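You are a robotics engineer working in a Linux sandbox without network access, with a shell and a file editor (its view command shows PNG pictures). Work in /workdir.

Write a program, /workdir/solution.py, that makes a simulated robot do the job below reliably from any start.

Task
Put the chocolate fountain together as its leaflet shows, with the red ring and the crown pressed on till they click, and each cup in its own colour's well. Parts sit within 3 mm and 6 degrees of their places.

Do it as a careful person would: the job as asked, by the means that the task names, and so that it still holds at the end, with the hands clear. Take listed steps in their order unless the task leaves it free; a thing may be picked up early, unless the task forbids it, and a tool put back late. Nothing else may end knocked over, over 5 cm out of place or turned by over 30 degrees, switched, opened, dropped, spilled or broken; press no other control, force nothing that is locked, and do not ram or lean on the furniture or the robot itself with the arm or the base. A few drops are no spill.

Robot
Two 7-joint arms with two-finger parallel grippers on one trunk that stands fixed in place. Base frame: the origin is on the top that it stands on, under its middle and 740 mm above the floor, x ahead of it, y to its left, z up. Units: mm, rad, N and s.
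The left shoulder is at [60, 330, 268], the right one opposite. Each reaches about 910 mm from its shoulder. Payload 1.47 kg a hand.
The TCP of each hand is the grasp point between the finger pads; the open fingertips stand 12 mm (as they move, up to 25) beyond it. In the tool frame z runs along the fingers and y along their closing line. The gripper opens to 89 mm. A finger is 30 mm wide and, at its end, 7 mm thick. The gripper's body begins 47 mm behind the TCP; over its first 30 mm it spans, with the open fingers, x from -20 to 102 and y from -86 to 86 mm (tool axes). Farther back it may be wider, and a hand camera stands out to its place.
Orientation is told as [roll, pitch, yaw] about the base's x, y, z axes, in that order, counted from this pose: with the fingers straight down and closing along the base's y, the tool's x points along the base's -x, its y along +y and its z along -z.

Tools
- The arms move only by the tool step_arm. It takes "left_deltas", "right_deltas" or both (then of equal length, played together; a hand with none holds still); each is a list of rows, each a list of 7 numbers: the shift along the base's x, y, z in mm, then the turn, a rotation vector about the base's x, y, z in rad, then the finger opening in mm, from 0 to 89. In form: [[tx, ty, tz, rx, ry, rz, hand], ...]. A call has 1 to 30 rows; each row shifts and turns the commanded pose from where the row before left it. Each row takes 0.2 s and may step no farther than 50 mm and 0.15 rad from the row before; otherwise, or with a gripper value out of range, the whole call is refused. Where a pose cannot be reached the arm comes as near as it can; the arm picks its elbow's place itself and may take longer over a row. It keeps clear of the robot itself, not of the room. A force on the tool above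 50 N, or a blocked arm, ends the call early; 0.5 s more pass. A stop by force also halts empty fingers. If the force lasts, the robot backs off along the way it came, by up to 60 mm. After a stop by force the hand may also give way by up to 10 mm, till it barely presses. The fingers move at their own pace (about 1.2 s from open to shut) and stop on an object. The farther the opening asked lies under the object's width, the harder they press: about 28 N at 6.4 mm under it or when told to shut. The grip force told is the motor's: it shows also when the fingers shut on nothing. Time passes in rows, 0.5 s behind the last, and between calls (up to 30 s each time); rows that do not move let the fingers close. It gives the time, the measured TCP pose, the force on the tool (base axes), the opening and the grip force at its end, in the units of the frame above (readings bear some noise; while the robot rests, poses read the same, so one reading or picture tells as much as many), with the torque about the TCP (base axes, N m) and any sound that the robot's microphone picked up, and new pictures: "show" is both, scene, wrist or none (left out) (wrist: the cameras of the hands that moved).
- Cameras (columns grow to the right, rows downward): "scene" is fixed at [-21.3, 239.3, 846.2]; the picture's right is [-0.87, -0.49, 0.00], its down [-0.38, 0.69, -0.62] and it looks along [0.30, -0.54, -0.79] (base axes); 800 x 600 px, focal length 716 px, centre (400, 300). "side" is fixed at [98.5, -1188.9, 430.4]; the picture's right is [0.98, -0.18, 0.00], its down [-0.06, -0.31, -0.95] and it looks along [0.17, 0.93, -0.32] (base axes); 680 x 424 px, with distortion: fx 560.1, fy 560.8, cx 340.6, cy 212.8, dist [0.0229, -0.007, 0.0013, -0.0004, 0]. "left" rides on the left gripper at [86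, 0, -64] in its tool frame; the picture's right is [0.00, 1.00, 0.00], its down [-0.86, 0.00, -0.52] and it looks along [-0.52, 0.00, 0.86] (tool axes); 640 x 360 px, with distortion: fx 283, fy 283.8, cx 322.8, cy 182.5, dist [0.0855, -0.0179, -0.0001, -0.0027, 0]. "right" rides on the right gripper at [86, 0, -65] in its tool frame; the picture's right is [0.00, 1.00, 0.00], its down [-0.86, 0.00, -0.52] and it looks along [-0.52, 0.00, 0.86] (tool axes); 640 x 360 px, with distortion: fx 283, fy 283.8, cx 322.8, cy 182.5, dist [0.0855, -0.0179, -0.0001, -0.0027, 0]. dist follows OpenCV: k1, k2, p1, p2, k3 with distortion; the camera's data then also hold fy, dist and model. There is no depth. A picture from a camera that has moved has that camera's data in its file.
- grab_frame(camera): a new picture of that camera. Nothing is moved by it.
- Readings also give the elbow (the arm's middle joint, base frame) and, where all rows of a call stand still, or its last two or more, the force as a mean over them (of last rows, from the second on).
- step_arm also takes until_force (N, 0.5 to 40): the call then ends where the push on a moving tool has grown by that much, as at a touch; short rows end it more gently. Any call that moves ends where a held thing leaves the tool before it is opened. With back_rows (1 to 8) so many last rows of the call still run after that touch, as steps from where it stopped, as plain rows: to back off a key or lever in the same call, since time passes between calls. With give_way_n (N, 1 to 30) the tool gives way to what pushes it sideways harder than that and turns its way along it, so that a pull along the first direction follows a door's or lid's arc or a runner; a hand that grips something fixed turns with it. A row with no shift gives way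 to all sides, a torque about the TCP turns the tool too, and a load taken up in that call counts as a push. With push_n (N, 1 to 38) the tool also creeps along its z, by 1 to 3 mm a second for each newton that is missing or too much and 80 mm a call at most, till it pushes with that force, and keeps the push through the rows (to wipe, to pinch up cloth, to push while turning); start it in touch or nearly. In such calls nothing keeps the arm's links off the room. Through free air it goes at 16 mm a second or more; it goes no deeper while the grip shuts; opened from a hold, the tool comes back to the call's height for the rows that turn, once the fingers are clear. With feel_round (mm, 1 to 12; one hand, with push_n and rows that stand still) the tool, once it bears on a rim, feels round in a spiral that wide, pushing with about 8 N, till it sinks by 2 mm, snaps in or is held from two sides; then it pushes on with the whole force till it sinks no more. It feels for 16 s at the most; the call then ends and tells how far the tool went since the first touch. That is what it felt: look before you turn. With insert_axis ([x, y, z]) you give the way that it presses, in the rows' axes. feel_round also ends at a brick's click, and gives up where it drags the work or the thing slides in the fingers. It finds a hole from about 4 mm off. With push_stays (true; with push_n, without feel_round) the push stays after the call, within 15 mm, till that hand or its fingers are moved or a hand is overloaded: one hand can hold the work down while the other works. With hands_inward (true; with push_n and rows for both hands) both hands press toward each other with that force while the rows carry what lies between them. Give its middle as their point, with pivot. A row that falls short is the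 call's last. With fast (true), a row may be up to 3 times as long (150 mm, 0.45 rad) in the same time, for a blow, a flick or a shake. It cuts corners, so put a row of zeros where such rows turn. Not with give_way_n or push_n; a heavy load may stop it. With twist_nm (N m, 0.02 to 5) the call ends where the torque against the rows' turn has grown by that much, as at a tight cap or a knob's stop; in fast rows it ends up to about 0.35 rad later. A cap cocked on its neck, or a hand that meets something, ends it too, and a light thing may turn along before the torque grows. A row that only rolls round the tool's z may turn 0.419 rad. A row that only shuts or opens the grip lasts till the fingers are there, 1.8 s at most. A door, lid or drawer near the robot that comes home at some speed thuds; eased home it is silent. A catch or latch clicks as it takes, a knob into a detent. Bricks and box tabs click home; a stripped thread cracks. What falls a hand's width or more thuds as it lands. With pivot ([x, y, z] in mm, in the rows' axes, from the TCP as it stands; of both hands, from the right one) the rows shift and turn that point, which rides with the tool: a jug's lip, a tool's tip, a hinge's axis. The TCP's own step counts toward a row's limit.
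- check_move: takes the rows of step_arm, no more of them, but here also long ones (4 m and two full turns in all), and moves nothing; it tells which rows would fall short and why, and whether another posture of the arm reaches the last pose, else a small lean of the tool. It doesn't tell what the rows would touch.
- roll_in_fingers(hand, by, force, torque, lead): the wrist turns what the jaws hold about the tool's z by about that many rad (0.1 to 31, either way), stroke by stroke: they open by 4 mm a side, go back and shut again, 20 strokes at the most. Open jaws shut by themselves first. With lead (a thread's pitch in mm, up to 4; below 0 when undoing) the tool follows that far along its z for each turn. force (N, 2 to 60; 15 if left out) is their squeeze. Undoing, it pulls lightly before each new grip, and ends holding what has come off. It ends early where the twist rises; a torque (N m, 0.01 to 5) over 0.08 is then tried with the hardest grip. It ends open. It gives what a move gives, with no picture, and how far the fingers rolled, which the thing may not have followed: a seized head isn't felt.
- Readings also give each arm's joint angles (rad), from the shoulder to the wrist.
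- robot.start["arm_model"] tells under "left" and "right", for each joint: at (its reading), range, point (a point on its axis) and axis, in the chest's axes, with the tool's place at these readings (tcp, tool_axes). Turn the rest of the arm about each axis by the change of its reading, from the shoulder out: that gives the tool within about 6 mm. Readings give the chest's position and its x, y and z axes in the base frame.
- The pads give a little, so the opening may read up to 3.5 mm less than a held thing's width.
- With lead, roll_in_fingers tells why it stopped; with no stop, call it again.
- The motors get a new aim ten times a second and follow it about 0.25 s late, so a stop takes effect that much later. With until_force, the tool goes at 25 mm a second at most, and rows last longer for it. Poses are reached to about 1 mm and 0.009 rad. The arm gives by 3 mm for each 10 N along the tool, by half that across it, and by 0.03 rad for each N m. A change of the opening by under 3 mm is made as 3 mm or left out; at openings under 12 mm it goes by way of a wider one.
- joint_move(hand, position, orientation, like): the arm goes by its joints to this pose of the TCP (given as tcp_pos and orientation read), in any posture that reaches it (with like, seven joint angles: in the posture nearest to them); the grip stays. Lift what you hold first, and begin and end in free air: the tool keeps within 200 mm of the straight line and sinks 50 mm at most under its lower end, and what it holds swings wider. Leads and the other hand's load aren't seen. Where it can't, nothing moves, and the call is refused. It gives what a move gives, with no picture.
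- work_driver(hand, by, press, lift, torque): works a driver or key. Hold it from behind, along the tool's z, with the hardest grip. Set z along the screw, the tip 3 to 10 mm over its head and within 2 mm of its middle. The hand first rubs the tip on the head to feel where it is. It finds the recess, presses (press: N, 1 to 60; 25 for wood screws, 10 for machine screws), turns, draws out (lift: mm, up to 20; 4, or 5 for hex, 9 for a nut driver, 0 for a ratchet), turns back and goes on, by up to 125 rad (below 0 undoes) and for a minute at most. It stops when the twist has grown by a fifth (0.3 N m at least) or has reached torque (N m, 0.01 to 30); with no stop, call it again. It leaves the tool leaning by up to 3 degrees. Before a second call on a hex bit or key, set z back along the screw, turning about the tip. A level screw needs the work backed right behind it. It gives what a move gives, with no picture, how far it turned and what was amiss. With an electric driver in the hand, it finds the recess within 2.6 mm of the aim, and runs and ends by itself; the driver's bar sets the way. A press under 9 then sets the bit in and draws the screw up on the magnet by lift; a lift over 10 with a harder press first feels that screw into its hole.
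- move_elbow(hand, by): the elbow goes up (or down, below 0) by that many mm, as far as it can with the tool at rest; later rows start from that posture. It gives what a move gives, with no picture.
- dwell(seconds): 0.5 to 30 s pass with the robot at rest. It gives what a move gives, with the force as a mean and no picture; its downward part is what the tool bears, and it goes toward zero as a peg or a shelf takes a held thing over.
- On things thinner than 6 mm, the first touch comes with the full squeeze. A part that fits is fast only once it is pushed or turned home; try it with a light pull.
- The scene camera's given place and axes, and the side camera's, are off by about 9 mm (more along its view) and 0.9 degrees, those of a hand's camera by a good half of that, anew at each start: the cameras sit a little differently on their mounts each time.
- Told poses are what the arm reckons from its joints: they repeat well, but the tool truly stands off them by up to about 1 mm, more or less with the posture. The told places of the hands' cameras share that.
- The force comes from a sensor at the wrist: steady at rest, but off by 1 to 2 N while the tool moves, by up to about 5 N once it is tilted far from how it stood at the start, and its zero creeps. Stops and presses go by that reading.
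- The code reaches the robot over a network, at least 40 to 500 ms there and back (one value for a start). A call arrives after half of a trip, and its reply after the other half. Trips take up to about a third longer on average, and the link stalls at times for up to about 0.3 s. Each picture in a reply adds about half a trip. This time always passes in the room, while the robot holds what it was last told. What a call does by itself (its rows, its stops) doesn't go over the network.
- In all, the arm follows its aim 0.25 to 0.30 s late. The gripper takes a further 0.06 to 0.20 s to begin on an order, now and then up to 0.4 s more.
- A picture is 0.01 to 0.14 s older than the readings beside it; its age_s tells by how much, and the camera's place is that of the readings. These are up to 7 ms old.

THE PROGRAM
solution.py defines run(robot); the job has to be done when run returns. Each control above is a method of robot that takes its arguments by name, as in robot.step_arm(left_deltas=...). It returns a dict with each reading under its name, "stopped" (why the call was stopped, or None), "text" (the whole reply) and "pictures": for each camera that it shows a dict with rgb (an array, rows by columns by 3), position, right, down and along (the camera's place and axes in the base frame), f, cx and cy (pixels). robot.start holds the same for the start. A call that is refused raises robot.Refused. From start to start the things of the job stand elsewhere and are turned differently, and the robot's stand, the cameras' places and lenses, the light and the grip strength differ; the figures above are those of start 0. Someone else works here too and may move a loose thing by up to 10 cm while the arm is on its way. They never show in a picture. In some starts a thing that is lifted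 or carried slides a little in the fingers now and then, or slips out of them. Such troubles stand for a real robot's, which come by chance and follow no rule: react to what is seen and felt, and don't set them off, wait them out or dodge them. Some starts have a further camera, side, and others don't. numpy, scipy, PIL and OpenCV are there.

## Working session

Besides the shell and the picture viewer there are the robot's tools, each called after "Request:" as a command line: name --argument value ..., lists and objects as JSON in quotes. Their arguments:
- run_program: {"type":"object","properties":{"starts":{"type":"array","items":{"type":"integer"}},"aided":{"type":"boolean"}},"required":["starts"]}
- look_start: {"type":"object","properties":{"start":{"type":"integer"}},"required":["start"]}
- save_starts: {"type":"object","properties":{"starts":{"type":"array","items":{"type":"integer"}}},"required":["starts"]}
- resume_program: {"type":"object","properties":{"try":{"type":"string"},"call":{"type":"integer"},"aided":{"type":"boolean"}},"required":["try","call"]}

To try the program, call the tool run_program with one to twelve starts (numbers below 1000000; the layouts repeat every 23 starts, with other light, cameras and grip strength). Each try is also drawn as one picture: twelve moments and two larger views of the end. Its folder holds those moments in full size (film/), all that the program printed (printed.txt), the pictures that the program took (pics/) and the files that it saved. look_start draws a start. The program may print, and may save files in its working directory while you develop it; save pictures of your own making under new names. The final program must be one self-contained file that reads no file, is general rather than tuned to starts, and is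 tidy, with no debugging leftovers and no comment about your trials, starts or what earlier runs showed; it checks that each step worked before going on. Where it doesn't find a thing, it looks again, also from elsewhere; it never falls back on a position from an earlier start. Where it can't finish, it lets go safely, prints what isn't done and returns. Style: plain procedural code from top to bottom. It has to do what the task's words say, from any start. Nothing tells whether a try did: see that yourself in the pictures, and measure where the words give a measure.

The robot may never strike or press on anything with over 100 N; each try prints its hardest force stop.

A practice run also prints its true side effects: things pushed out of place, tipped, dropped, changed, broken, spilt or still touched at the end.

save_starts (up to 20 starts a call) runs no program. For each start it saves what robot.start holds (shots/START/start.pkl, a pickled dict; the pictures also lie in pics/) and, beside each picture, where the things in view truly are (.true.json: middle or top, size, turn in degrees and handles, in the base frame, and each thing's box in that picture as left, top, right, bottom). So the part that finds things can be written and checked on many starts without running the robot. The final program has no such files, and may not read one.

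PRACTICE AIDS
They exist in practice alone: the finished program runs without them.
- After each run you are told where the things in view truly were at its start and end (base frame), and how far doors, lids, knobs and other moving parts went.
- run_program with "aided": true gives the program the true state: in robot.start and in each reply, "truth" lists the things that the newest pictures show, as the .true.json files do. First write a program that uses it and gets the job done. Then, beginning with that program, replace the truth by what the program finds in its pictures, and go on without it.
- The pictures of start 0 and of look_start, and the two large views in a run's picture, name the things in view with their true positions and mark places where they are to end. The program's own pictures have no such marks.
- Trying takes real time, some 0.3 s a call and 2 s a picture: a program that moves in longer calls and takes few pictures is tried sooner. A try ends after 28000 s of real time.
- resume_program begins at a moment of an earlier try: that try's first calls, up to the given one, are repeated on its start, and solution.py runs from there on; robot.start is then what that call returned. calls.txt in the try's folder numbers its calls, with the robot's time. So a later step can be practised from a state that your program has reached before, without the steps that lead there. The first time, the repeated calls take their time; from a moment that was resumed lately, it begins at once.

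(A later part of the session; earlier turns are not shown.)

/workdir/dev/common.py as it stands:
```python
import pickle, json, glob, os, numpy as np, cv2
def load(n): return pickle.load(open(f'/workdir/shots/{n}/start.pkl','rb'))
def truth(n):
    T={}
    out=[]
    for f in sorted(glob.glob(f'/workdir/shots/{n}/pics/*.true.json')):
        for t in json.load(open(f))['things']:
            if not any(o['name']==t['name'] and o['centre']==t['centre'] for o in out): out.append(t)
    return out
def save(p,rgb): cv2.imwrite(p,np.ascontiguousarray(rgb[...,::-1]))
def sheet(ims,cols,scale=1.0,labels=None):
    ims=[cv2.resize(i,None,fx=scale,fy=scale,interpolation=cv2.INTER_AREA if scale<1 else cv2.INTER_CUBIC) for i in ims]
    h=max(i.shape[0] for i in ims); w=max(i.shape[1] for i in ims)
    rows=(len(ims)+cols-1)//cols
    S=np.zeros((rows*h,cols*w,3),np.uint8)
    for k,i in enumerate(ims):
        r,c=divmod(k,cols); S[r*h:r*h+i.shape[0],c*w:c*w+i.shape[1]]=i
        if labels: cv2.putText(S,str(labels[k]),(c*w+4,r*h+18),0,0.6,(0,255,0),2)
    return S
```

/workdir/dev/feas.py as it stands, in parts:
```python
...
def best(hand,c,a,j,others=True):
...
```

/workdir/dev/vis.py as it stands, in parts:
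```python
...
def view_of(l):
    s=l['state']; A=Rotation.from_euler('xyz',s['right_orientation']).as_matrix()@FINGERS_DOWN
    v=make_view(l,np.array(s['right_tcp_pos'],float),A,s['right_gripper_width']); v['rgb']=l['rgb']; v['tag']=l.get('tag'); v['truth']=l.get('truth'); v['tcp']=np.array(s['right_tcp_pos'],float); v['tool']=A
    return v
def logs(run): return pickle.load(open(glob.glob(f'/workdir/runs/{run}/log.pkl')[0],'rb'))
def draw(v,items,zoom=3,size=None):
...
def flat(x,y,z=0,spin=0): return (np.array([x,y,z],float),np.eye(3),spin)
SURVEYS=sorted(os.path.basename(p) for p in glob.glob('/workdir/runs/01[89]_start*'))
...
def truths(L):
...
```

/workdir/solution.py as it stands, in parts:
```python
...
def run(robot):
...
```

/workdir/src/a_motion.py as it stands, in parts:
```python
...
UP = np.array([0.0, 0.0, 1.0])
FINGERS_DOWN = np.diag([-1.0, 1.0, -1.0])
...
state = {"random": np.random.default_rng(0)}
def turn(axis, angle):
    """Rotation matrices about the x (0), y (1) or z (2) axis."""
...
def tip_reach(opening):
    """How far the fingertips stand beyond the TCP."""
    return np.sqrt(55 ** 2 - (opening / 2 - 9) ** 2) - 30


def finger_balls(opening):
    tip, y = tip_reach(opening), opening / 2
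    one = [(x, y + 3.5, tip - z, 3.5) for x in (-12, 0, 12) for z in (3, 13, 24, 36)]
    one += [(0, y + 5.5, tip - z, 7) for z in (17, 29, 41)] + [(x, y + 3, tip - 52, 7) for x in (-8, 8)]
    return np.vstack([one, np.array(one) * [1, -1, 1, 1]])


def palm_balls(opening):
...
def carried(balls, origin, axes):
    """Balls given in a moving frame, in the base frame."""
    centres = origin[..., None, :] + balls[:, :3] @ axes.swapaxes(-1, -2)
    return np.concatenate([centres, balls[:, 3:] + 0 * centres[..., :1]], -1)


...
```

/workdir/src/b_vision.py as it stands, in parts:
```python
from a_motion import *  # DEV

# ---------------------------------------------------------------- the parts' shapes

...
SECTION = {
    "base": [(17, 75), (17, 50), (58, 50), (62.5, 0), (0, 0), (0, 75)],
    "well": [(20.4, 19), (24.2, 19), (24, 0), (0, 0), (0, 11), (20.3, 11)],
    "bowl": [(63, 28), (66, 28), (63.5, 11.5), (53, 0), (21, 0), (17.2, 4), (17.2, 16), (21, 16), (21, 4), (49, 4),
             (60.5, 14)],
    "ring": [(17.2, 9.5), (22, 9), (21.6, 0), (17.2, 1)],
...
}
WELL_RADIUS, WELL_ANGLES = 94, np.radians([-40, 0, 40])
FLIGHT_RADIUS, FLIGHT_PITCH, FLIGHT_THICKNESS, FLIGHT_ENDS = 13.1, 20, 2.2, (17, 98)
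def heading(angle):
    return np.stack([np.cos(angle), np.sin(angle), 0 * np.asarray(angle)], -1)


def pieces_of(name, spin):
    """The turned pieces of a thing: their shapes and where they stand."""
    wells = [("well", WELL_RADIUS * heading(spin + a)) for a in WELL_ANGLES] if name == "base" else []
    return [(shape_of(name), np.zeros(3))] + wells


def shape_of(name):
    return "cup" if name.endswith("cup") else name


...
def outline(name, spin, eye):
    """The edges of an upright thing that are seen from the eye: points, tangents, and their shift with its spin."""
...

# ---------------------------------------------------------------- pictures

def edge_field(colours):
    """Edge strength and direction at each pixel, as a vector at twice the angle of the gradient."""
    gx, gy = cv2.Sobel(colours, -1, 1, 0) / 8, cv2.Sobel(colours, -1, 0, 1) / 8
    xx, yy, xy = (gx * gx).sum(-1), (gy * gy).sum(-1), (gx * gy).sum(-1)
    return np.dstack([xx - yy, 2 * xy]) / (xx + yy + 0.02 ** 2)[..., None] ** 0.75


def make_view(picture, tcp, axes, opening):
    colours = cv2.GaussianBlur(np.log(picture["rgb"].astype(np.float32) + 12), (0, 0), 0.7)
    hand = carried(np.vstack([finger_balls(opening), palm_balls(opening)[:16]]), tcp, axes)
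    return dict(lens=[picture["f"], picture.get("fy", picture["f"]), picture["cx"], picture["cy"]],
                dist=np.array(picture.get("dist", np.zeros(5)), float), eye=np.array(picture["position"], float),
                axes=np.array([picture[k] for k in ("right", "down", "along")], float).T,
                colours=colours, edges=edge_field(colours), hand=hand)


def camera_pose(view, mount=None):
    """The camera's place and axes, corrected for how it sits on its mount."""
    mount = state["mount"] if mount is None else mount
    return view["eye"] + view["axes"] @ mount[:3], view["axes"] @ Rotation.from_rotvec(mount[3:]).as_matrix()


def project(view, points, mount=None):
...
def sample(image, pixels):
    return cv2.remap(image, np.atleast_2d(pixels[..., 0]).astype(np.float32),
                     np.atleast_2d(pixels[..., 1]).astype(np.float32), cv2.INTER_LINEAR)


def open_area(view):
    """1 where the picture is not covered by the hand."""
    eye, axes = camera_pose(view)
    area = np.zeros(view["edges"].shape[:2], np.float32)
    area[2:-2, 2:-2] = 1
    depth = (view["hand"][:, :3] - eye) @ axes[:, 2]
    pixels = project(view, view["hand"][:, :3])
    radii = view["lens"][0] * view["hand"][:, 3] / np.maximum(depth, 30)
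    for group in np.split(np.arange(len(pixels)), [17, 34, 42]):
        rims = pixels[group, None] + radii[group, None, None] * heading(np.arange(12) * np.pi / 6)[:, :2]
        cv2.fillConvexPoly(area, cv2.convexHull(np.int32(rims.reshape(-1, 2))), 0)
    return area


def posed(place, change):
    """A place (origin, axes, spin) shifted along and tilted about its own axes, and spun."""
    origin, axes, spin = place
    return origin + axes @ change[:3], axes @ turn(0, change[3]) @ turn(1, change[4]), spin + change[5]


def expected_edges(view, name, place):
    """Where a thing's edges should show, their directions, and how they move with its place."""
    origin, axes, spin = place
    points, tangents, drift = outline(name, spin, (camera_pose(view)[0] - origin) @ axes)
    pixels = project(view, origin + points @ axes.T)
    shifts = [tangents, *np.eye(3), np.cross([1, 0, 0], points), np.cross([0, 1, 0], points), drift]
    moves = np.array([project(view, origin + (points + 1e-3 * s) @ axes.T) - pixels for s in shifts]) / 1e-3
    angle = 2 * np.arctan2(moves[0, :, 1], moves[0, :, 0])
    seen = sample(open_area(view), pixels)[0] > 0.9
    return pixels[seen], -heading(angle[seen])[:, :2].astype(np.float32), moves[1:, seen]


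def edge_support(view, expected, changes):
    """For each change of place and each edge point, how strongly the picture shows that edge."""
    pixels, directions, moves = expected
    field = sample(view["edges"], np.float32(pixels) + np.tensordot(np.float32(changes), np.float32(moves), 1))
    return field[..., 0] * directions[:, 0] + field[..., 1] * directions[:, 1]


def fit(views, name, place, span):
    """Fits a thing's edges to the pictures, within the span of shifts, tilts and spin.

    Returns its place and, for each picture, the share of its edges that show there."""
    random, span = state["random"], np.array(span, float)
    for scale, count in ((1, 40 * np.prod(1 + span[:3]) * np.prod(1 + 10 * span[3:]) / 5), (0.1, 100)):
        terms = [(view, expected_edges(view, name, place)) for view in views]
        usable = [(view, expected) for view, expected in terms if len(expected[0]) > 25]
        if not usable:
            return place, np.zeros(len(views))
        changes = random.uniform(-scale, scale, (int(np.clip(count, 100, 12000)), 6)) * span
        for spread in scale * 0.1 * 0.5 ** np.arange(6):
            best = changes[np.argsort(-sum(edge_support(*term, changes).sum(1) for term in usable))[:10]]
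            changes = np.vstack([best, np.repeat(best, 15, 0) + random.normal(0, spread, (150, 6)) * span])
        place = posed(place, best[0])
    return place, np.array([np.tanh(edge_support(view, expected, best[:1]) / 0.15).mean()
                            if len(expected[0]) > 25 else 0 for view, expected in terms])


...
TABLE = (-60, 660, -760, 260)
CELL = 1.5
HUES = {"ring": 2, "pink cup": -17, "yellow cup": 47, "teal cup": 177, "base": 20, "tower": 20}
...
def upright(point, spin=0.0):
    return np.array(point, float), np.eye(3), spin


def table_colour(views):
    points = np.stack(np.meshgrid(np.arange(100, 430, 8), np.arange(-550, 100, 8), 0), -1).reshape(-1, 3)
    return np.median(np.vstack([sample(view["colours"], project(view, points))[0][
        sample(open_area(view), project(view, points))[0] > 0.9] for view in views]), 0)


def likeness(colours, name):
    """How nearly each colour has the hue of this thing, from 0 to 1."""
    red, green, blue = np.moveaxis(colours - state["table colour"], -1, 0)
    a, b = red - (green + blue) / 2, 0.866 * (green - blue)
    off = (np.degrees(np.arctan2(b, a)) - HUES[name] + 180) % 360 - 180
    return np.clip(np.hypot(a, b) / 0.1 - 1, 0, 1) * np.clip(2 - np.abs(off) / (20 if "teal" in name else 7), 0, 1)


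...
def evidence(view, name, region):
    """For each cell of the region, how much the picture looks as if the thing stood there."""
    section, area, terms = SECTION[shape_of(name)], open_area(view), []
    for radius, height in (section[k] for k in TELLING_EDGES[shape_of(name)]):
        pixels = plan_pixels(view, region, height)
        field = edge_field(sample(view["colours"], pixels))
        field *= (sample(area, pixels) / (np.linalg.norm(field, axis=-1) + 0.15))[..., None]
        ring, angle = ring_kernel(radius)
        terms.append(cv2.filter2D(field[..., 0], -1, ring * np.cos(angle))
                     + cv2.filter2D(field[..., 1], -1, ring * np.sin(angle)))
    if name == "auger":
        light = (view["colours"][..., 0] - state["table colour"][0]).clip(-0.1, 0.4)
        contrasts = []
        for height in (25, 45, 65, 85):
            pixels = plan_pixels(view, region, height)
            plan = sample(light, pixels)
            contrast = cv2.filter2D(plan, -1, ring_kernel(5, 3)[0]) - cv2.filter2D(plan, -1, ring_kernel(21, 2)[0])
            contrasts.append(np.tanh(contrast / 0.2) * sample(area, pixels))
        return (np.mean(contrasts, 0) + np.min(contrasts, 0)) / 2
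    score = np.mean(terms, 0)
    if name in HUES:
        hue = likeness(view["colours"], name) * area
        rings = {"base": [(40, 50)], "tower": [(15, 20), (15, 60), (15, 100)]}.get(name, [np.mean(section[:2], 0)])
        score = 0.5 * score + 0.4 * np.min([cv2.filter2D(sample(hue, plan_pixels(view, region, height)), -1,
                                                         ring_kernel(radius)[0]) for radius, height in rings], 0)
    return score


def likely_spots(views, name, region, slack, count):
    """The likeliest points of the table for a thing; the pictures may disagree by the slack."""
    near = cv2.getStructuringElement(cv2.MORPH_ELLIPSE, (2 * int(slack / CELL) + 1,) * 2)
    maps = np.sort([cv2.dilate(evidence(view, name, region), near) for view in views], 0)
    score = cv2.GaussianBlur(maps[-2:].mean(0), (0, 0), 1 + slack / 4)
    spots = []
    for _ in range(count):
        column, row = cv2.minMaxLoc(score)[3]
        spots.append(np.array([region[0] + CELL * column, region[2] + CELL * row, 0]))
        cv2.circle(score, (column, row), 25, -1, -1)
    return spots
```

```bash
cd /workdir && cat >> src/b_vision.py <<'E'


def span_for(name, shift):
    return [shift, shift, 0, 0, 0, {"auger": np.pi, "base": 0.07, "leaflet": 0.04}.get(name, 0)]


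def hue_share(view, name, place):
    """How much of a coloured thing's upper rim shows its colour."""
    if name not in HUES or name in ("base", "tower"):
        return 1
    radius, height = np.mean(SECTION[shape_of(name)][:2], 0)
    pixels = project(view, place[0] + (radius * heading(np.arange(0, 6.2, 0.2)) + height * UP) @ place[1].T)
    seen = sample(open_area(view), pixels)[0] > 0.9
    return likeness(sample(view["colours"], pixels)[0], name)[seen].sum() / max(seen.sum(), 5)


def rate(views, name, place, shift):
    """Fits a thing that stands upright; returns how well it shows in the two best pictures, and its place."""
    place, shares = fit(views, name, place, span_for(name, shift))
    shares = [share * min(0.5 + hue_share(view, name, place), 1) for view, share in zip(views, shares)]
    return np.mean(sorted(shares)[-2:]), place


def note_sightings(views, name, place, shift):
    """Notes the ray along which each picture shows this thing, to calibrate the camera by."""
    state["marks"].append(place[0][:2])
    height = SECTION[shape_of(name)][0][1] if name != "base" else 45
    for view in views:
        found, share = fit([view], name, place, span_for(name, shift))
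        if share[0] > 0.7:
            eye, axes = camera_pose(view)
            ray = (found[0] + height * UP - eye) @ axes
            state["sightings"].append((len(state["marks"]) - 1, view["eye"], view["axes"], ray, height + place[0][2]))


def calibrate():
    """Finds how the camera must sit on its mount for all sightings of each thing to agree."""
    if not state["sightings"]:
        return
    mark, eyes, axes, rays, heights = (np.array(column) for column in zip(*state["sightings"]))
    marks = np.array(state["marks"])
    spread = np.hypot(0.4, 0.0012 * np.linalg.norm(rays, axis=1, keepdims=True))

    def errors(x):
        eye = eyes + axes @ x[:3]
        ray = np.einsum("nij,nj->ni", axes, Rotation.from_rotvec(x[3:6] / 500).apply(rays))
        hit = eye[:, :2] + ray[:, :2] * ((heights - eye[:, 2]) / ray[:, 2])[:, None]
        return np.r_[((hit - (marks + x[6:].reshape(-1, 2))[mark]) / spread).ravel(), x[:6] / 10, x[6:] / 100]

    x = np.r_[state["mount"] * [1, 1, 1, 500, 500, 500], 0 * marks.ravel()]
    for loss in ("soft_l1", "cauchy"):
        x = least_squares(errors, x, loss=loss, f_scale=2, ftol=1e-5).x
    state["mount"] = x[:6] / [1, 1, 1, 500, 500, 500]


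def find_base(views):
    spot = likely_spots(views, "base", TABLE, 9, 1)[0]
    around = np.arange(0, 2 * np.pi, 0.03)
    tint = 0
    for view in views:
        pixels = project(view, spot + WELL_RADIUS * heading(around[:, None] + WELL_ANGLES)[:, :, None] + 19 * UP
                         + 22 * heading(np.arange(0, 6.2, 0.4))).reshape(len(around), -1, 2)
        colours = sample(view["colours"], pixels)
        tint = tint + sum(likeness(colours, cup) for cup in CUPS).mean(1)
    return upright(spot, around[np.argmax(gaussian_filter1d(tint, 6, mode="wrap"))])


def find_leaflet(views):
    fits = [fit(views, "leaflet", upright((x, y, 0)), span_for("leaflet", 25))
            for x in range(420, 600, 45) for y in range(-550, -100, 45)]
    return max(fits, key=lambda found: np.sum(found[1] ** 2))
E
python3 - <<'E'
s=open('/workdir/src/b_vision.py').read()
s=s.replace('''# ---------------------------------------------------------------- pictures
''','''def leaflet_outline(spin):
    corners = np.array([(0, -1, 0), (0, 1, 0), (1, 1, 1), (1, -1, 1)]) * LEAFLET @ turn(2, spin).T
    points = np.vstack([np.linspace(a, b, 22)[1:-1] for a, b in zip(corners, np.roll(corners, -1, 0))])
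    return points, np.repeat(np.roll(corners, -1, 0) - corners, 20, 0) / 300, np.cross(UP, points)


# ---------------------------------------------------------------- pictures
''')
s=s.replace('''    points, tangents, drift = outline(name, spin, (camera_pose(view)[0] - origin) @ axes)
''','''    eye = (camera_pose(view)[0] - origin) @ axes
    points, tangents, drift = leaflet_outline(spin) if name == "leaflet" else outline(name, spin, eye)
''')
s=s.replace('''WELL_RADIUS, WELL_ANGLES =''','''CUPS = ["pink cup", "yellow cup", "teal cup"]
LEAFLET = np.array([166, 210, 265])
WELL_RADIUS, WELL_ANGLES =''')
s=s.replace('''from a_motion import *  # DEV
''','''from a_motion import *  # DEV
from scipy.ndimage import gaussian_filter1d  # DEV
''')
open('/workdir/src/b_vision.py','w').write(s)
E
cat > /tmp/t7.py <<'E'
import sys; sys.path.insert(0,'/workdir/dev')
from vis import *
import time
ims=[]
for r in SURVEYS[:int(sys.argv[1])]:
    state.update(mount=np.zeros(6),marks=[],sightings=[])
    L=logs(r); vs=[view_of(l) for l in L]; T=truths(L); state['table colour']=table_colour(vs); t=time.time()
    b=find_base(vs); note_sightings(vs,'base',b,16); n=len(state['sightings']); calibrate(); m1=state['mount']*[1,1,1,500,500,500]
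    q,b2=rate(vs,'base',b,12); tb=[x for x in T if x[0]=='base'][0]; t1=time.time()-t
    print(r[9:],n,m1.round(1),round(q,2),(b2[0][:2]-tb[1]).round(1),np.degrees((np.array([b[2],b2[2]])-tb[2]+np.pi)%(2*np.pi)-np.pi).round(1),end=' ')
    pl,sh=find_leaflet(vs); tl=[x for x in T if x[0]=='leaflet']
    print(pl[0].round(),round(pl[2],3),np.sort(sh)[::-1][:4].round(2),(pl[0][:2]-tl[0][1]).round() if tl else None,round(t1,1),round(time.time()-t-t1,1),flush=True)
    ims+=[draw(vs[i],[('leaflet',pl),('base',b2)],zoom=1) for i in (3,4,6)]
save('/tmp/a.png',sheet(ims[:12],3))
E
python3 /tmp/t7.py 6
```

```text
23 7 [-0.5  3.6  1.   2.7  1.6 -2.7] 0.96 [-0.4 -0.6] [-1.2  0.1] [ 483. -338.    0.] 0.03 [0.87 0.   0.   0.  ] [-95.  -8.] 1.8 0.9
24 6 [ 0.8 -1.2  2.7  0.8  2.1 -2.5] 0.94 [-0.6  2.6] [-1.2 -0.4] [ 542. -164.    0.] -0.008 [0.87 0.87 0.   0.  ] [-95.   7.] 1.7 0.9
25 6 [ 1.5 -0.9  5.6  3.6 -0.1 -5.5] 0.94 [-0.9  1.2] [0.5 0.3] [ 538. -374.    0.] 0.002 [0.85 0.   0.   0.  ] [-96.   6.] 1.7 0.8
26 8 [-1.4  0.4  6.6  3.2 -0.  -2.6] 0.95 [-0.7  0.9] [-0.1  0.2] [ 471. -411.    0.] 0.028 [0.88 0.76 0.   0.  ] [-95.   4.] 1.6 0.7
27 7 [ 2.1 -4.3 -1.  -6.3 -2.   0.5] 0.96 [-1.5  1.3] [ 0.5 -0.1] [ 486. -408.    0.] 0.037 [0.93 0.78 0.   0.  ] [-96.   3.] 1.6 0.7
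28 6 [1.9 2.2 6.9 1.1 1.4 0.5] 0.95 [-0.3  1.2] [-1.1 -0.1] [ 539. -386.    0.] 0.004 [0.96 0.   0.   0.  ] [-95.  -6.] 1.6 0.8
```

View /tmp/a.png

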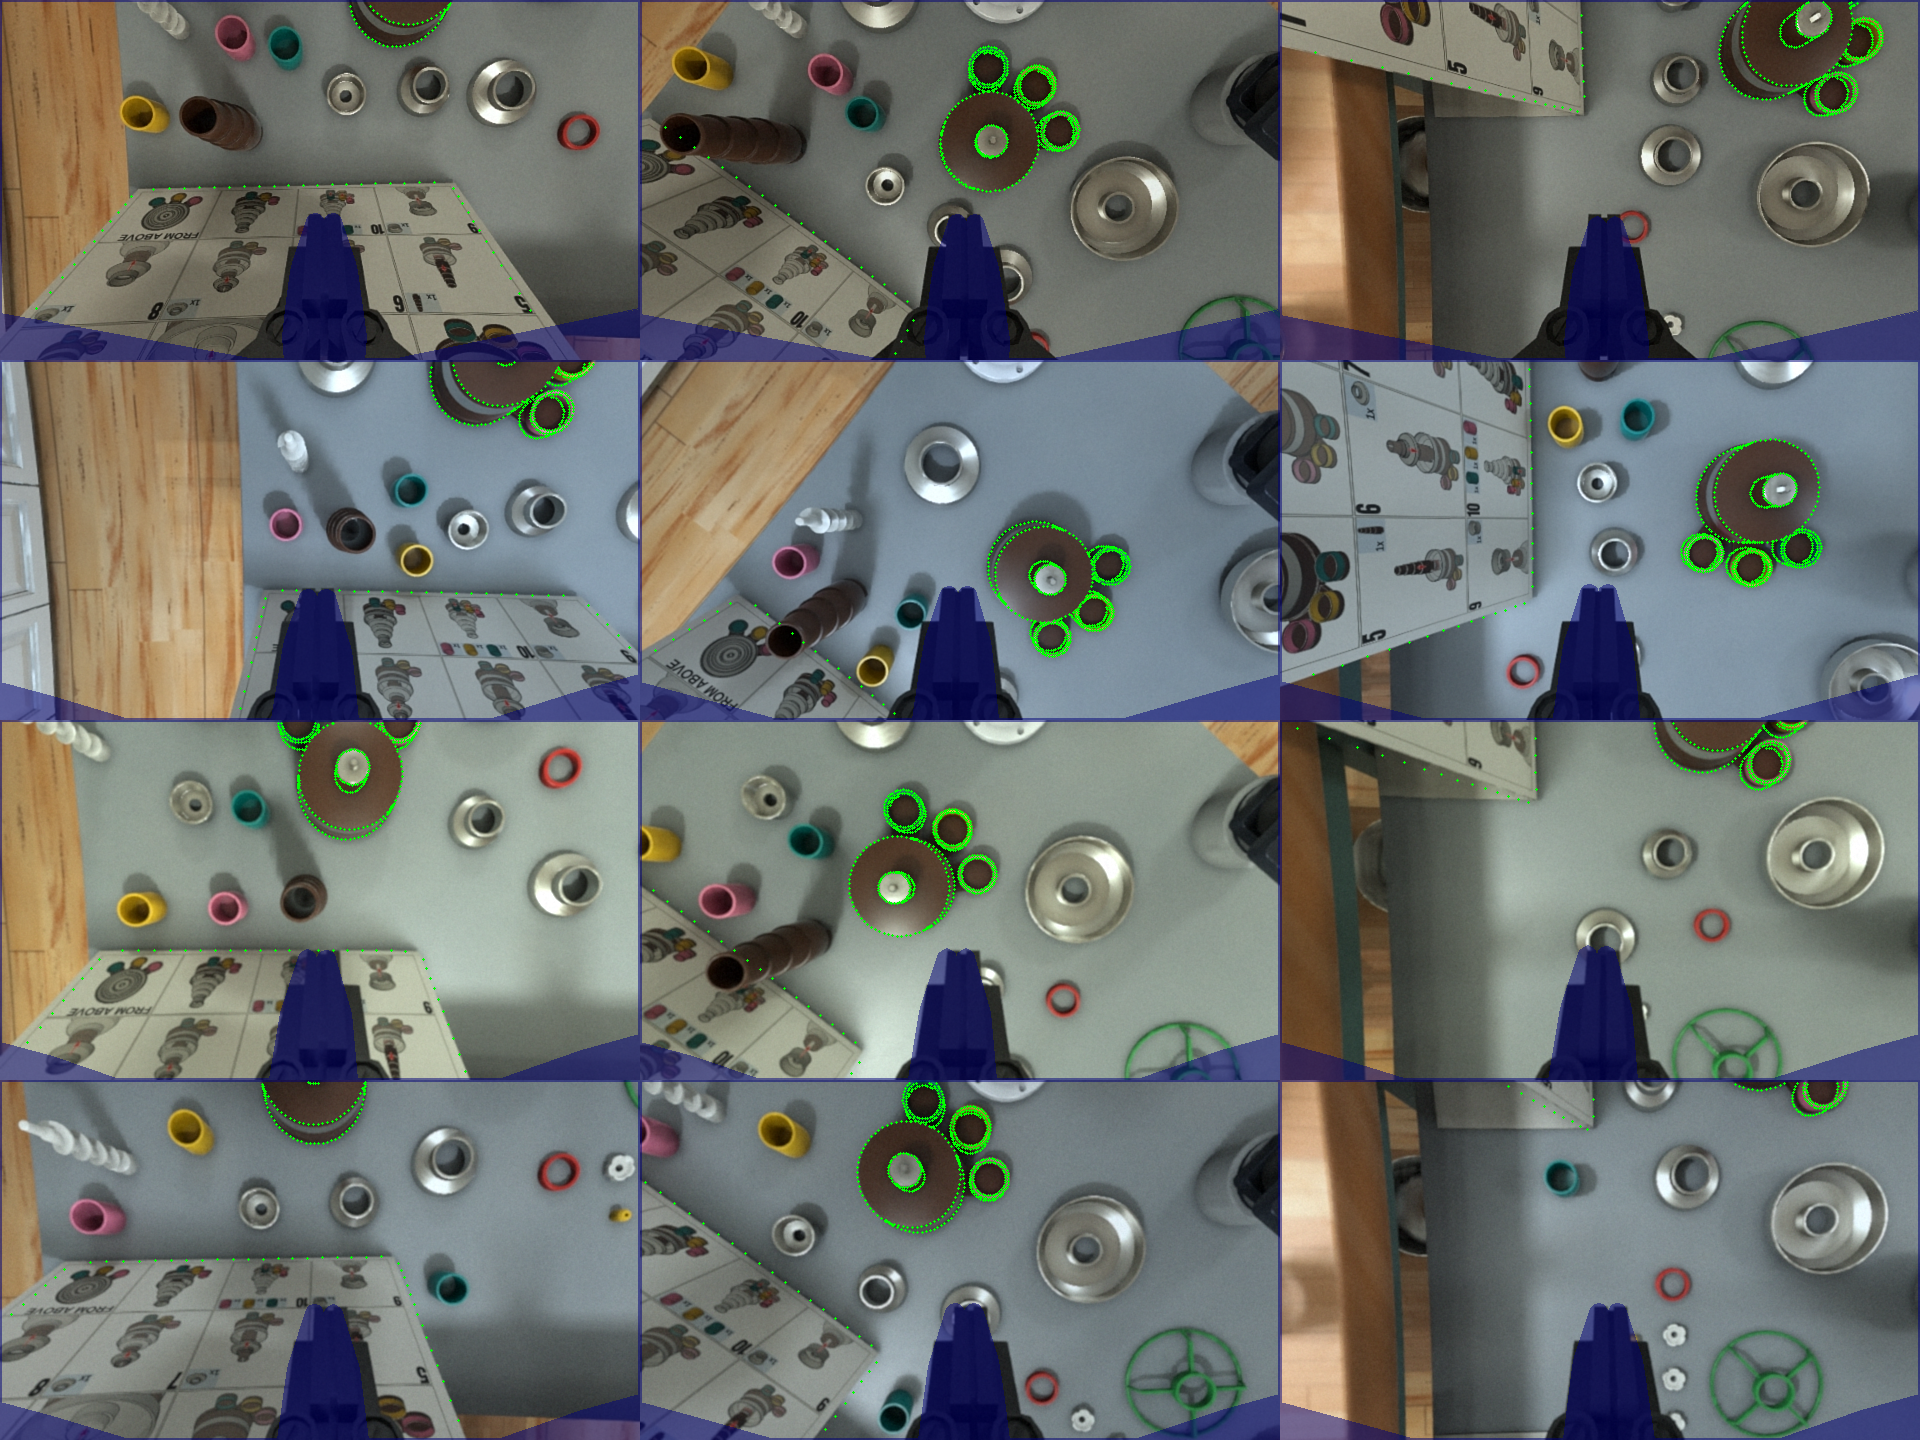

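```bash
cd /workdir && python3 - <<'E'
s=open('/workdir/src/b_vision.py').read()
s=s.replace("np.linspace(a, b, 22)[1:-1]","np.linspace(a, b, 42)[1:-1]").replace("corners, 20, 0) / 300","corners, 40, 0) / 300")
s=s.replace('''    hand = carried(np.vstack([finger_balls(opening), palm_balls(opening)[:16]]), tcp, axes)
''','''    hand = carried(np.vstack([finger_balls(opening) + [0, 0, 0, 1], palm_balls(opening)[[0, 1, 8, 9]]]), tcp, axes)
''')
s=s.replace("np.split(np.arange(len(pixels)), [17, 34, 42])","(np.r_[:17], np.r_[17:34], np.r_[12:17, 34, 35], np.r_[29:34, 36, 37])")
s=s.replace('''def likely_spots(views, name, region, slack, count):
    """The likeliest points of the table for a thing; the pictures may disagree by the slack."""''','''def likely_spots(views, name, region, slack, count, taken=()):
    """The likeliest points of the table for a thing, outside those taken; the pictures may disagree by the slack."""''')
s=s.replace('''    spots = []
''','''    for x, y, radius, _ in taken:
        cv2.circle(score, (int((x - region[0]) / CELL), int((y - region[2]) / CELL)), int((radius + 8) / CELL), -1, -1)
    spots = []
''')
s+='''

def cylinders_of(name, place):
    """Upright cylinders (x, y, radius, top) that hold a thing."""
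    found = []
    for shape, at in pieces_of(name, place[2]):
        section = np.array(SECTION[shape], float)
        x, y, z = place[0] + at
        found += [(x, y, *size) for size in BULK.get(shape, [section.max(0)]) + np.array([0, z])]
    return found


def find_parts(views, names, taken):
    """Where the named parts stand on the table; the likeliest reading of each spot wins."""
    rated = [(*rate(views, name, upright(spot), 6), name)
             for name in names for spot in likely_spots(views, name, TABLE, 3, 6, taken)]
    state['rated'] = rated  # DEV
    found = {}
    for quality, place, name in sorted(rated, key=lambda item: -item[0]):
        if quality > 0.5 and name not in found and all(np.linalg.norm(place[0] - other[0]) > 35 for other in found.values()):
            found[name] = place
    return found
'''
s=s.replace('''CUPS = [''','''BULK = {"base": [(62.5, 50), (17, 87)], "tower": [(26.3, 53), (23.3, 83), (20.3, 111), (17.3, 136)],
        "auger": [(13, 100), (5, 122)], "large tier": [(52, 14), (27.3, 27)], "medium tier": [(43, 14), (24.3, 27)],
        "small tier": [(35, 14), (21.3, 27)]}
CUPS = [''')
open('/workdir/src/b_vision.py','w').write(s)
E
cat > /tmp/t8.py <<'E'
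import sys; sys.path.insert(0,'/workdir/dev')
from vis import *
import time
PARTS=['bowl','ring','auger','tower','large tier','medium tier','small tier','crown']+CUPS
for r in SURVEYS[int(sys.argv[1])::2]:
    state.update(mount=np.zeros(6),marks=[],sightings=[])
    L=logs(r); vs=[view_of(l) for l in L]; T=truths(L); state['table colour']=table_colour(vs); t=time.time()
    b=find_base(vs); note_sightings(vs,'base',b,16); calibrate()
    q,b=rate(vs,'base',b,12); F=find_parts(vs,PARTS,cylinders_of('base',b))
    err=lambda n,p:min([np.hypot(*(p[0][:2]-x[1])) for x in T if x[0]==shape_of(n)]+[999])
    s=r[9:]+' '
    for n in PARTS:
        good=max([q for q,p,m in state['rated'] if m==n and err(n,p)<8]+[0]); bad=max([q for q,p,m in state['rated'] if m==n and err(n,p)>=8]+[0])
        s+='%s%s %2d/%2d '%(n[:2],'' if n in F and err(n,F[n])<8 else '!!',good*100,bad*100)
    for n in F: note_sightings(vs,n,F[n],6)
    calibrate(); E=np.array([rate(vs,n,F[n],5)[1][0][:2]-min([x[1] for x in T if x[0]==shape_of(n)]+[np.zeros(2)],key=lambda x:np.hypot(*(x-F[n][0][:2]))) for n in F])
    print(s,(state['mount']*[1,1,1,500,500,500]).round(1),np.abs(E).max().round(1),round(time.time()-t),flush=True)
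E
export OMP_NUM_THREADS=1 OPENBLAS_NUM_THREADS=1; python3 /tmp/t8.py 0 > /tmp/o0 & python3 /tmp/t8.py 1 > /tmp/o1; wait; sort /tmp/o0 /tmp/o1
```

```text
23 bo 90/57 ri 99/45 au 75/31 to 86/34 la 96/71 me 96/72 sm 96/77 cr 98/81 pi 98/41 ye 97/49 te 96/41  [-0.6  4.   1.2  3.5  1.5 -2.6] 1.7 23
24 bo!!  0/69 ri!!  0/45 au 75/40 to 91/34 la 98/48 me!!  0/72 sm 95/71 cr 92/83 pi 95/43 ye 99/43 te 97/43  [ 1.6 -0.3  3.1  1.9  1.3 -2.6] 1.6 23
25 bo 88/59 ri 99/44 au 75/20 to 77/34 la 93/65 me 95/67 sm 92/69 cr 85/83 pi 93/42 ye 95/41 te 97/42  [ 0.2 -1.4  5.6  2.6  0.7 -4.2] 1.0 22
26 bo 86/63 ri 99/46 au 80/30 to 84/37 la 91/65 me 94/73 sm 96/74 cr 96/85 pi 92/40 ye 98/51 te 94/41  [-2.6  0.7  6.2  2.9  1.  -1.8] 1.3 22
27 bo 87/72 ri 99/47 au 78/46 to 85/48 la 90/74 me 94/73 sm 98/73 cr 89/86 pi 94/44 ye 97/45 te 96/44  [ 3.6 -2.5 -0.3 -3.8 -3.7  0.3] 1.9 22
28 bo 92/58 ri 99/47 au 81/45 to 90/52 la 90/67 me 94/67 sm 96/70 cr 95/84 pi 94/43 ye 98/43 te 95/43  [1.  2.7 7.8 1.4 1.7 1.6] 1.4 22
29 bo 89/79 ri 99/47 au 82/37 to 89/40 la 91/63 me 97/73 sm 97/69 cr 90/90 pi 96/41 ye 99/41 te 96/41  [-0.8 -0.5 -0.7  1.1  4.5  5.5] 2.0 22
30 bo 90/51 ri 99/42 au 70/44 to 83/35 la 93/74 me 96/78 sm 94/67 cr 93/80 pi 94/45 ye 94/51 te 94/45  [ 2.8  1.3 -0.3  0.6  0.7  1.7] 2.4 22
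31 bo 86/69 ri 99/44 au 82/43 to 86/48 la 94/68 me 92/74 sm 97/70 cr 94/86 pi 97/43 ye 96/43 te 98/43  [ 0.1  2.9  0.7 -1.4  0.5  5.5] 2.0 22
32 bo 92/51 ri 99/44 au 79/37 to 83/38 la 93/71 me 96/66 sm 96/69 cr 92/84 pi 94/41 ye 97/41 te 96/41  [ 2.  -2.4  9.5 -0.7 -5.4 -1.5] 1.4 22
33 bo 90/50 ri 99/45 au 74/23 to 90/45 la 90/71 me 96/78 sm 97/78 cr 94/84 pi 95/41 ye 98/41 te 96/41  [-3.  11.5 -1.3  1.2 -2.4  3.3] 1.6 21
34 bo 81/59 ri 99/44 au 79/59 to 84/20 la!!  0/73 me 94/67 sm 91/69 cr 89/88 pi 92/43 ye 97/43 te 95/43  [ 0.6  1.5  7.7 -0.8 -0.4  1.5] 1.5 21
35 bo 88/75 ri 99/47 au 79/28 to 88/45 la 92/65 me 94/76 sm 96/71 cr 93/86 pi 93/44 ye 97/44 te 98/44  [ 0.9  1.  -2.3  0.4  4.7  4.3] 2.0 21
36 bo 88/48 ri 96/47 au 73/30 to 80/42 la 88/61 me 88/65 sm 90/70 cr 82/91 pi 93/45 ye 97/51 te 95/44  [-3.2  6.6  9.4  2.4  0.3  1.7] 1.4 21
37 bo 91/81 ri!!  0/47 au 71/37 to 91/37 la 95/63 me 96/72 sm 95/74 cr 93/88 pi 95/40 ye 99/40 te 98/40  [ 4.8 -1.4  0.9 -0.  -3.9 -4.2] 1.9 20
38 bo 88/75 ri 99/46 au 67/38 to 86/44 la 95/49 me!!  0/72 sm 95/70 cr 92/84 pi 97/43 ye 97/43 te 97/43  [ 1.4 -3.1 -0.4  0.9  2.2  0.1] 2.6 20
39 bo 85/84 ri 99/47 au 72/32 to 86/53 la 92/69 me 94/67 sm 94/72 cr 91/84 pi 95/42 ye 97/42 te 98/42  [ 0.4  0.  -9.9 -4.7  2.5  1.9] 1.6 21
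40 bo 86/80 ri 99/47 au 80/32 to 87/30 la 95/63 me 98/66 sm 95/68 cr 86/89 pi 95/39 ye 85/39 te 97/39  [ 7.4 -2.9  4.7 -4.1 -6.5 -2.4] 1.6 21
41 bo!! 89/90 ri 99/47 au 70/34 to 82/31 la 94/69 me 95/71 sm 95/65 cr 91/84 pi 98/42 ye 98/42 te 97/42  [-2.2 -1.1 -8.7 -6.8 -5.8 -1.8] 163.6 23
42 bo 78/67 ri 99/46 au 81/31 to 87/28 la 89/67 me 90/69 sm 93/71 cr 91/91 pi 93/45 ye 98/45 te 95/45  [-0.4  0.2 -3.7 -2.5  1.9  4.5] 1.9 22
43 bo 88/61 ri 99/43 au 82/43 to 93/30 la 95/69 me 93/67 sm 96/71 cr 94/85 pi 96/41 ye 98/40 te 96/41  [ 5.6  1.7  5.8  1.9 -0.9  0.9] 1.5 21
44 bo 85/75 ri 97/47 au 64/27 to 75/46 la 91/75 me 90/76 sm 95/68 cr 80/84 pi 94/46 ye 97/45 te 97/45  [-2.2 -2.6 -7.6  1.1  0.   5. ] 1.7 21
45 bo!! 78/80 ri 98/52 au 62/31 to 81/45 la 89/72 me 91/59 sm 94/81 cr 92/86 pi 96/41 ye 94/41 te 97/41  [ 3.2 -0.3 -9.7 -4.2  2.   2.6] 208.0 20
```

```bash
cd /workdir && python3 - <<'E'
s=open('/workdir/src/b_vision.py').read()
s=s.replace('''astype(np.float32), moves[1:, seen]''','''astype(np.float32), moves[1:, seen], len(pixels)''')
s=s.replace('''    pixels, directions, moves = expected
''','''    pixels, directions, moves, _ = expected
''')
s=s.replace('''    return place, np.array([np.tanh(edge_support(view, expected, best[:1]) / 0.15).mean()
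                            if len(expected[0]) > 25 else 0 for view, expected in terms])
''','''    return place, np.array([share_seen(view, expected, best[:1]) for view, expected in terms])
''')
s=s.replace('''def fit(views,''','''def share_seen(view, expected, change):
    if len(expected[0]) <= 25:
        return 0
    return np.tanh(edge_support(view, expected, change) / 0.2).sum() / max(len(expected[0]), 0.6 * expected[3])


def fit(views,''')
s=s.replace('''    """How much of a coloured thing's upper rim shows its colour."""
    if name not in HUES or name in ("base", "tower"):
        return 1
''','''    """How much of a thing's upper rim shows its own colour, or no strong colour if it is of steel."""
    if name in ("base", "tower", "auger"):
        return 1
''')
s=s.replace('''    return likeness(sample(view["colours"], pixels)[0], name)[seen].sum() / max(seen.sum(), 5)
''','''    colours = sample(view["colours"], pixels)[0]
    right = likeness(colours, name) if name in HUES else np.ptp(colours - state["table colour"], axis=1) < 0.25
    return right[seen].sum() / max(seen.sum(), 5)
''')
s=s.replace("min(0.5 + hue_share(view, name, place), 1)","min(0.4 + hue_share(view, name, place), 1)")
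s=s.replace("if share[0] > 0.7:","if share[0] > 0.65:").replace("quality > 0.5 and","quality > 0.45 and")
open('/workdir/src/b_vision.py','w').write(s)
E
cat > /tmp/prof.py <<'E'
import sys; sys.path.insert(0,'/workdir/dev')
from vis import *
import cProfile,pstats
PARTS=['bowl','ring','auger','tower','large tier','medium tier','small tier','crown']+CUPS
state.update(mount=np.zeros(6),marks=[],sightings=[])
L=logs(SURVEYS[0]); vs=[view_of(l) for l in L]; state['table colour']=table_colour(vs)
cProfile.run('F=find_parts(vs,PARTS,[])','/tmp/p'); pstats.Stats('/tmp/p').sort_stats('tottime').print_stats(10)
E
python3 /tmp/prof.py | tail -16 | cut -c1-150
```

```text
   Ordered by: internal time
   List reduced from 180 to 10 due to restriction <10>

   ncalls  tottime  percall  cumtime  percall filename:lineno(function)
      504    6.694    0.013    6.694    0.013 {filter2D}
    13373    3.865    0.000    3.865    0.000 {method 'reduce' of 'numpy.ufunc' objects}
     6506    1.548    0.000    1.548    0.000 {remap}
     1056    0.744    0.001    2.200    0.002 /workdir/src/b_vision.py:55(outline)
      192    0.602    0.003    3.800    0.020 /workdir/src/b_vision.py:94(edge_field)
     4082    0.452    0.000    1.578    0.000 /workdir/src/b_vision.py:164(edge_support)
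    10736    0.424    0.000    0.747    0.000 /workdir/src/b_vision.py:116(project)
     1056    0.406    0.000    0.465    0.000 /workdir/src/b_vision.py:45(inside)
    51994    0.303    0.000    0.303    0.000 {method 'astype' of 'numpy.ndarray' objects}
      384    0.276    0.001    0.276    0.001 {Sobel}
```

```bash
cd /workdir && python3 - <<'E'
s=open('/workdir/src/b_vision.py').read()
s=s.replace('''    xx, yy, xy = (gx * gx).sum(-1), (gy * gy).sum(-1), (gx * gy).sum(-1)
''','''    xx, yy, xy = (product @ np.ones(3, np.float32) for product in (gx * gx, gy * gy, gx * gy))
''')
s=s.replace("(np.linalg.norm(field, axis=-1) + 0.15)","(cv2.magnitude(field[..., 0], field[..., 1]) + 0.15)")
s=s.replace('''    wells = [("well", WELL_RADIUS * heading(spin + a)) for a in WELL_ANGLES] if name == "base" else []
    return [(shape_of(name), np.zeros(3))] + wells
''','''    pieces = [(shape_of(name), np.zeros(3))]
    if name == "base":
        pieces += [("well", WELL_RADIUS * heading(spin + angle)) for angle in WELL_ANGLES]
        pieces += [(shape_of(part), seat_of(part, spin)) for part in state["fitted"]]
    return pieces


def seat_of(name, spin):
    """Where a part's foot belongs, from the middle of the base's foot."""
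    aside = WELL_RADIUS * heading(spin + state["wells"][name]) if name in CUPS else 0
    return aside + SEAT[shape_of(name)] * UP
''')
s=s.replace('''CUPS = [''','''SEAT = {"bowl": 50, "ring": 66, "auger": 76, "tower": 54, "large tier": 94, "medium tier": 124, "small tier": 152,
        "crown": 182, "cup": 10.5}
CUPS = [''')
s=s.replace('''def posed(place, change):
    """A place (origin, axes, spin) shifted along and tilted about its own axes, and spun."""
    origin, axes, spin = place
    return origin + axes @ change[:3], axes @ turn(0, change[3]) @ turn(1, change[4]), spin + change[5]
''','''def pivot_of(name):
    return 0.7 * SECTION.get(shape_of(name), [(0, 0)])[0][1] * UP


def posed(name, place, change):
    """A place (origin, axes, spin) shifted along and tilted about its own axes, and spun."""
    origin, axes, spin = place
    tilted = axes @ turn(0, change[3]) @ turn(1, change[4])
    return origin + axes @ change[:3] + (axes - tilted) @ pivot_of(name), tilted, spin + change[5]
''')
s=s.replace("posed(place, best[0])","posed(name, place, best[0])")
s=s.replace("np.cross([1, 0, 0], points), np.cross([0, 1, 0], points), drift]","*np.cross(np.eye(3)[:2, None], points - pivot_of(name)), drift]")
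s=s.replace('''2)), 0)
    return area
''','''2)), 0)
    if "load" in view:
        cv2.fillConvexPoly(area, cv2.convexHull(np.int32(project(view, view["load"]))), 0)
    return area
''')
open('/workdir/src/b_vision.py','w').write(s)
s=open('/workdir/dev/vis.py').read()
s+="state.update(fitted=[],mount=np.zeros(6),marks=[],sightings=[],wells=dict(zip(CUPS,WELL_ANGLES)))\n"
open('/workdir/dev/vis.py','w').write(s)
E
cat > /tmp/t9.py <<'E'
import sys; sys.path.insert(0,'/workdir/dev')
from vis import *
import time
k,XY=pickle.load(open('/workdir/dev/cal100c.pkl','rb')); state['mount']=np.r_[k[:3],k[3:6]/200]
L=logs('013_start100'); ims=[]
G={'bowl':(42,6),'ring':(44,1.5),'auger':(25.6,55),'tower':(40.7,88),'large':(54.5,15),'medium':(48.5,15),'small':(43,15),'crown':(49.5,6)}
B=flat(261.4,-317.7,0,3.11)
for tag,(w,tz) in G.items():
    name=tag+' tier' if tag in('large','medium','small') else tag
    for l in L:
        if not l['tag'].startswith(tag): continue
        v=view_of(l); t=time.time()
        if l['tag'].endswith('left'):
            if name!='ring':
                p,sh=fit([v],name,flat(*B[0][:2],SEAT[name]),[0,0,12,0,0,np.pi*(name=='auger')]); p2,sh2=fit([v],name,p,[3,3,3,0.1,0.1,0.3*(name=='auger')])
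                print('   seat z',p[0][2].round(1),sh.round(2),'free',(p2[0]-B[0]).round(1),p2[1][:2,2].round(3),sh2.round(2))
                state['fitted'].append(name)
            p,sh=fit([v],'base',B,span_for('base',6)); print('   base',(p[0]-B[0]).round(1),round(p[2],3),sh.round(2),round(time.time()-t,2))
            continue
        A=v['tool']@FINGERS_DOWN; o=v['tcp']+v['tool'][:,2]*(tip_reach(w)+tz)
        p,sh=fit([v],name,(o,A,0),[8,1.5,8,0.02,0.2,np.pi*(name=='auger')])
        print(l['tag'],((p[0]-o)@A).round(1),(A.T@p[1])[:2,2].round(3),sh.round(2),round(time.time()-t,2))
        if l['tag'].endswith('above'):
            ims.append(draw(v,[(name,p)],zoom=1))
            sec=np.array(SECTION[name],float); pts=(sec[:,None,:1]*heading(np.arange(0,6.28,.3))*1.04+sec[:,None,1:]*UP).reshape(-1,3)
            v2=dict(v,load=p[0]+pts@p[1].T); p,sh=fit([v2],'base',B,span_for('base',6)); print('   base',(p[0]-B[0]).round(1),round(p[2],3),sh.round(2)); ims.append(draw(v2,[('base',p)],zoom=1))
save('/tmp/a.png',sheet(ims,4,0.75))
E
python3 /tmp/t9.py
```

```text
bowl grip [-0.5  1.   0.2] [-0.    -0.003] [0.83] 0.05
bowl lift [-0.6  1.1  0.7] [ 0. -0.] [0.78] 0.05
bowl above [-1.3 -0.9  0.7] [ 0.005 -0.   ] [0.85] 0.03
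   base [-0.8 -1.6  0. ] 3.103 [0.6]
bowl in [-1.2 -1.1  0.4] [0.002 0.   ] [0.66] 0.03
   seat z 48.7 [0.67] free [-1.2 -0.5 49.9] [-0.001 -0.003] [0.74]
   base [-1.1 -0.4  0. ] 3.111 [0.85] 0.1
ring grip [8.9 0.  8.4] [-0.158  0.002] [0.07] 0.01
ring lift [ 7.4 -0.8 -0.4] [ 0.148 -0.016] [0.06] 0.01
ring above [-6.   0.  -5.1] [-0.239 -0.021] [0.47] 0.01
   base [-0.4 -0.7  0. ] 3.107 [0.86]
ring in [-1.4 -1.3 -1.9] [-0.069  0.016] [0.54] 0.01
ring felt [ 1.5 -0.3 -0.8] [-0.034  0.019] [0.49] 0.01
   base [-0.6 -1.   0. ] 3.104 [0.89] 0.07
auger grip [ 0.8  1.1 -3.8] [-0.004 -0.   ] [0.59] 0.05
auger lift [ 2.5 -0.6 -6.6] [-0.014  0.016] [0.54] 0.04
auger above [ 0.2  0.7 -0.5] [0.012 0.001] [0.55] 0.04
   base [-0.3 -0.4  0. ] 3.104 [0.67]
auger in [-0.1  1.5 -1.5] [ 0.021 -0.012] [0.57] 0.04
   seat z 75.3 [0.58] free [ 0.4  0.4 74.8] [-0.001  0.002] [0.63]
   base [ 0.1 -0.   0. ] 3.101 [0.65] 0.15
tower grip [-1.2  0.4  1. ] [-0.003  0.007] [0.84] 0.02
tower lift [-1.6 -0.2  0.9] [-0.001  0.007] [0.83] 0.02
tower above [-0.9  0.4  1.5] [-0.011  0.01 ] [0.71] 0.02
   base [-0.2 -0.5  0. ] 3.105 [0.57]
tower in [0.8 0.5 1.4] [-0.019  0.006] [0.75] 0.02
   seat z 53.4 [0.77] free [-0.1 -0.6 54.2] [0.001 0.001] [0.78]
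   base [-0.  -0.3  0. ] 3.104 [0.78] 0.15
large grip [-0.9 -1.2  0.6] [-0.004 -0.002] [0.8] 0.02
large lift [-0.9 -1.1  0.1] [-0.009 -0.003] [0.82] 0.02
large above [-2.2 -0.4  0.1] [ 0.003 -0.008] [0.84] 0.02
   base [-1.  -1.2  0. ] 3.103 [0.53]
large in [-2.1 -0.3  0.2] [-0.002 -0.009] [0.54] 0.02
   seat z 92.1 [0.59] free [-2.2 -0.9 95.1] [0.001 0.003] [0.7]
   base [-1.3 -0.9  0. ] 3.105 [0.87] 0.18
medium grip [-0.1  1.2  0.6] [-0.005 -0.005] [0.83] 0.02
medium lift [0.6 0.6 0.6] [-0.013  0.01 ] [0.76] 0.02
medium above [0.3 1.1 0.5] [-0.017 -0.006] [0.74] 0.02
   base [-0.3 -0.3  0. ] 3.106 [0.43]
medium in [ 0.6  0.7 -0.1] [-0.002 -0.012] [0.5] 0.02
   seat z 122.3 [0.54] free [ -0.7  -0.2 122.9] [0.049 0.009] [0.57]
   base [-0.3 -0.4  0. ] 3.103 [0.79] 0.22
small grip [0.3 1.4 0.8] [-0.012 -0.016] [0.84] 0.02
small lift [0.5 0.7 0.7] [-0.027  0.01 ] [0.82] 0.02
small above [0.5 0.8 1. ] [-0.027  0.013] [0.77] 0.02
   base [-0.1 -0.5  0. ] 3.105 [0.57]
small in [ 8.  -0.1  2.9] [-0.017  0.01 ] [0.53] 0.02
   seat z 151.3 [0.68] free [ -0.7  -0.7 152.9] [ 0.028 -0.012] [0.75]
   base [-0.3 -0.5  0. ] 3.103 [0.82] 0.24
crown grip [ 0.2  0.8 -0.1] [-0.003 -0.015] [0.78] 0.02
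crown lift [0.4 0.2 0.4] [-0.02   0.008] [0.64] 0.02
crown above [0.6 1.3 0.3] [-0.014 -0.019] [0.57] 0.02
   base [-0.3 -0.5  0. ] 3.105 [0.71]
crown in [ 1.4  1.2 -0.4] [-0.029 -0.014] [0.66] 0.02
crown felt [1.2 1.3 1. ] [-0.02  -0.009] [0.69] 0.02
   seat z 183.7 [0.59] free [ -1.    1.2 181.3] [ 0.009 -0.001] [0.66]
   base [-0.1 -0.   0. ] 3.109 [0.72] 0.25
```

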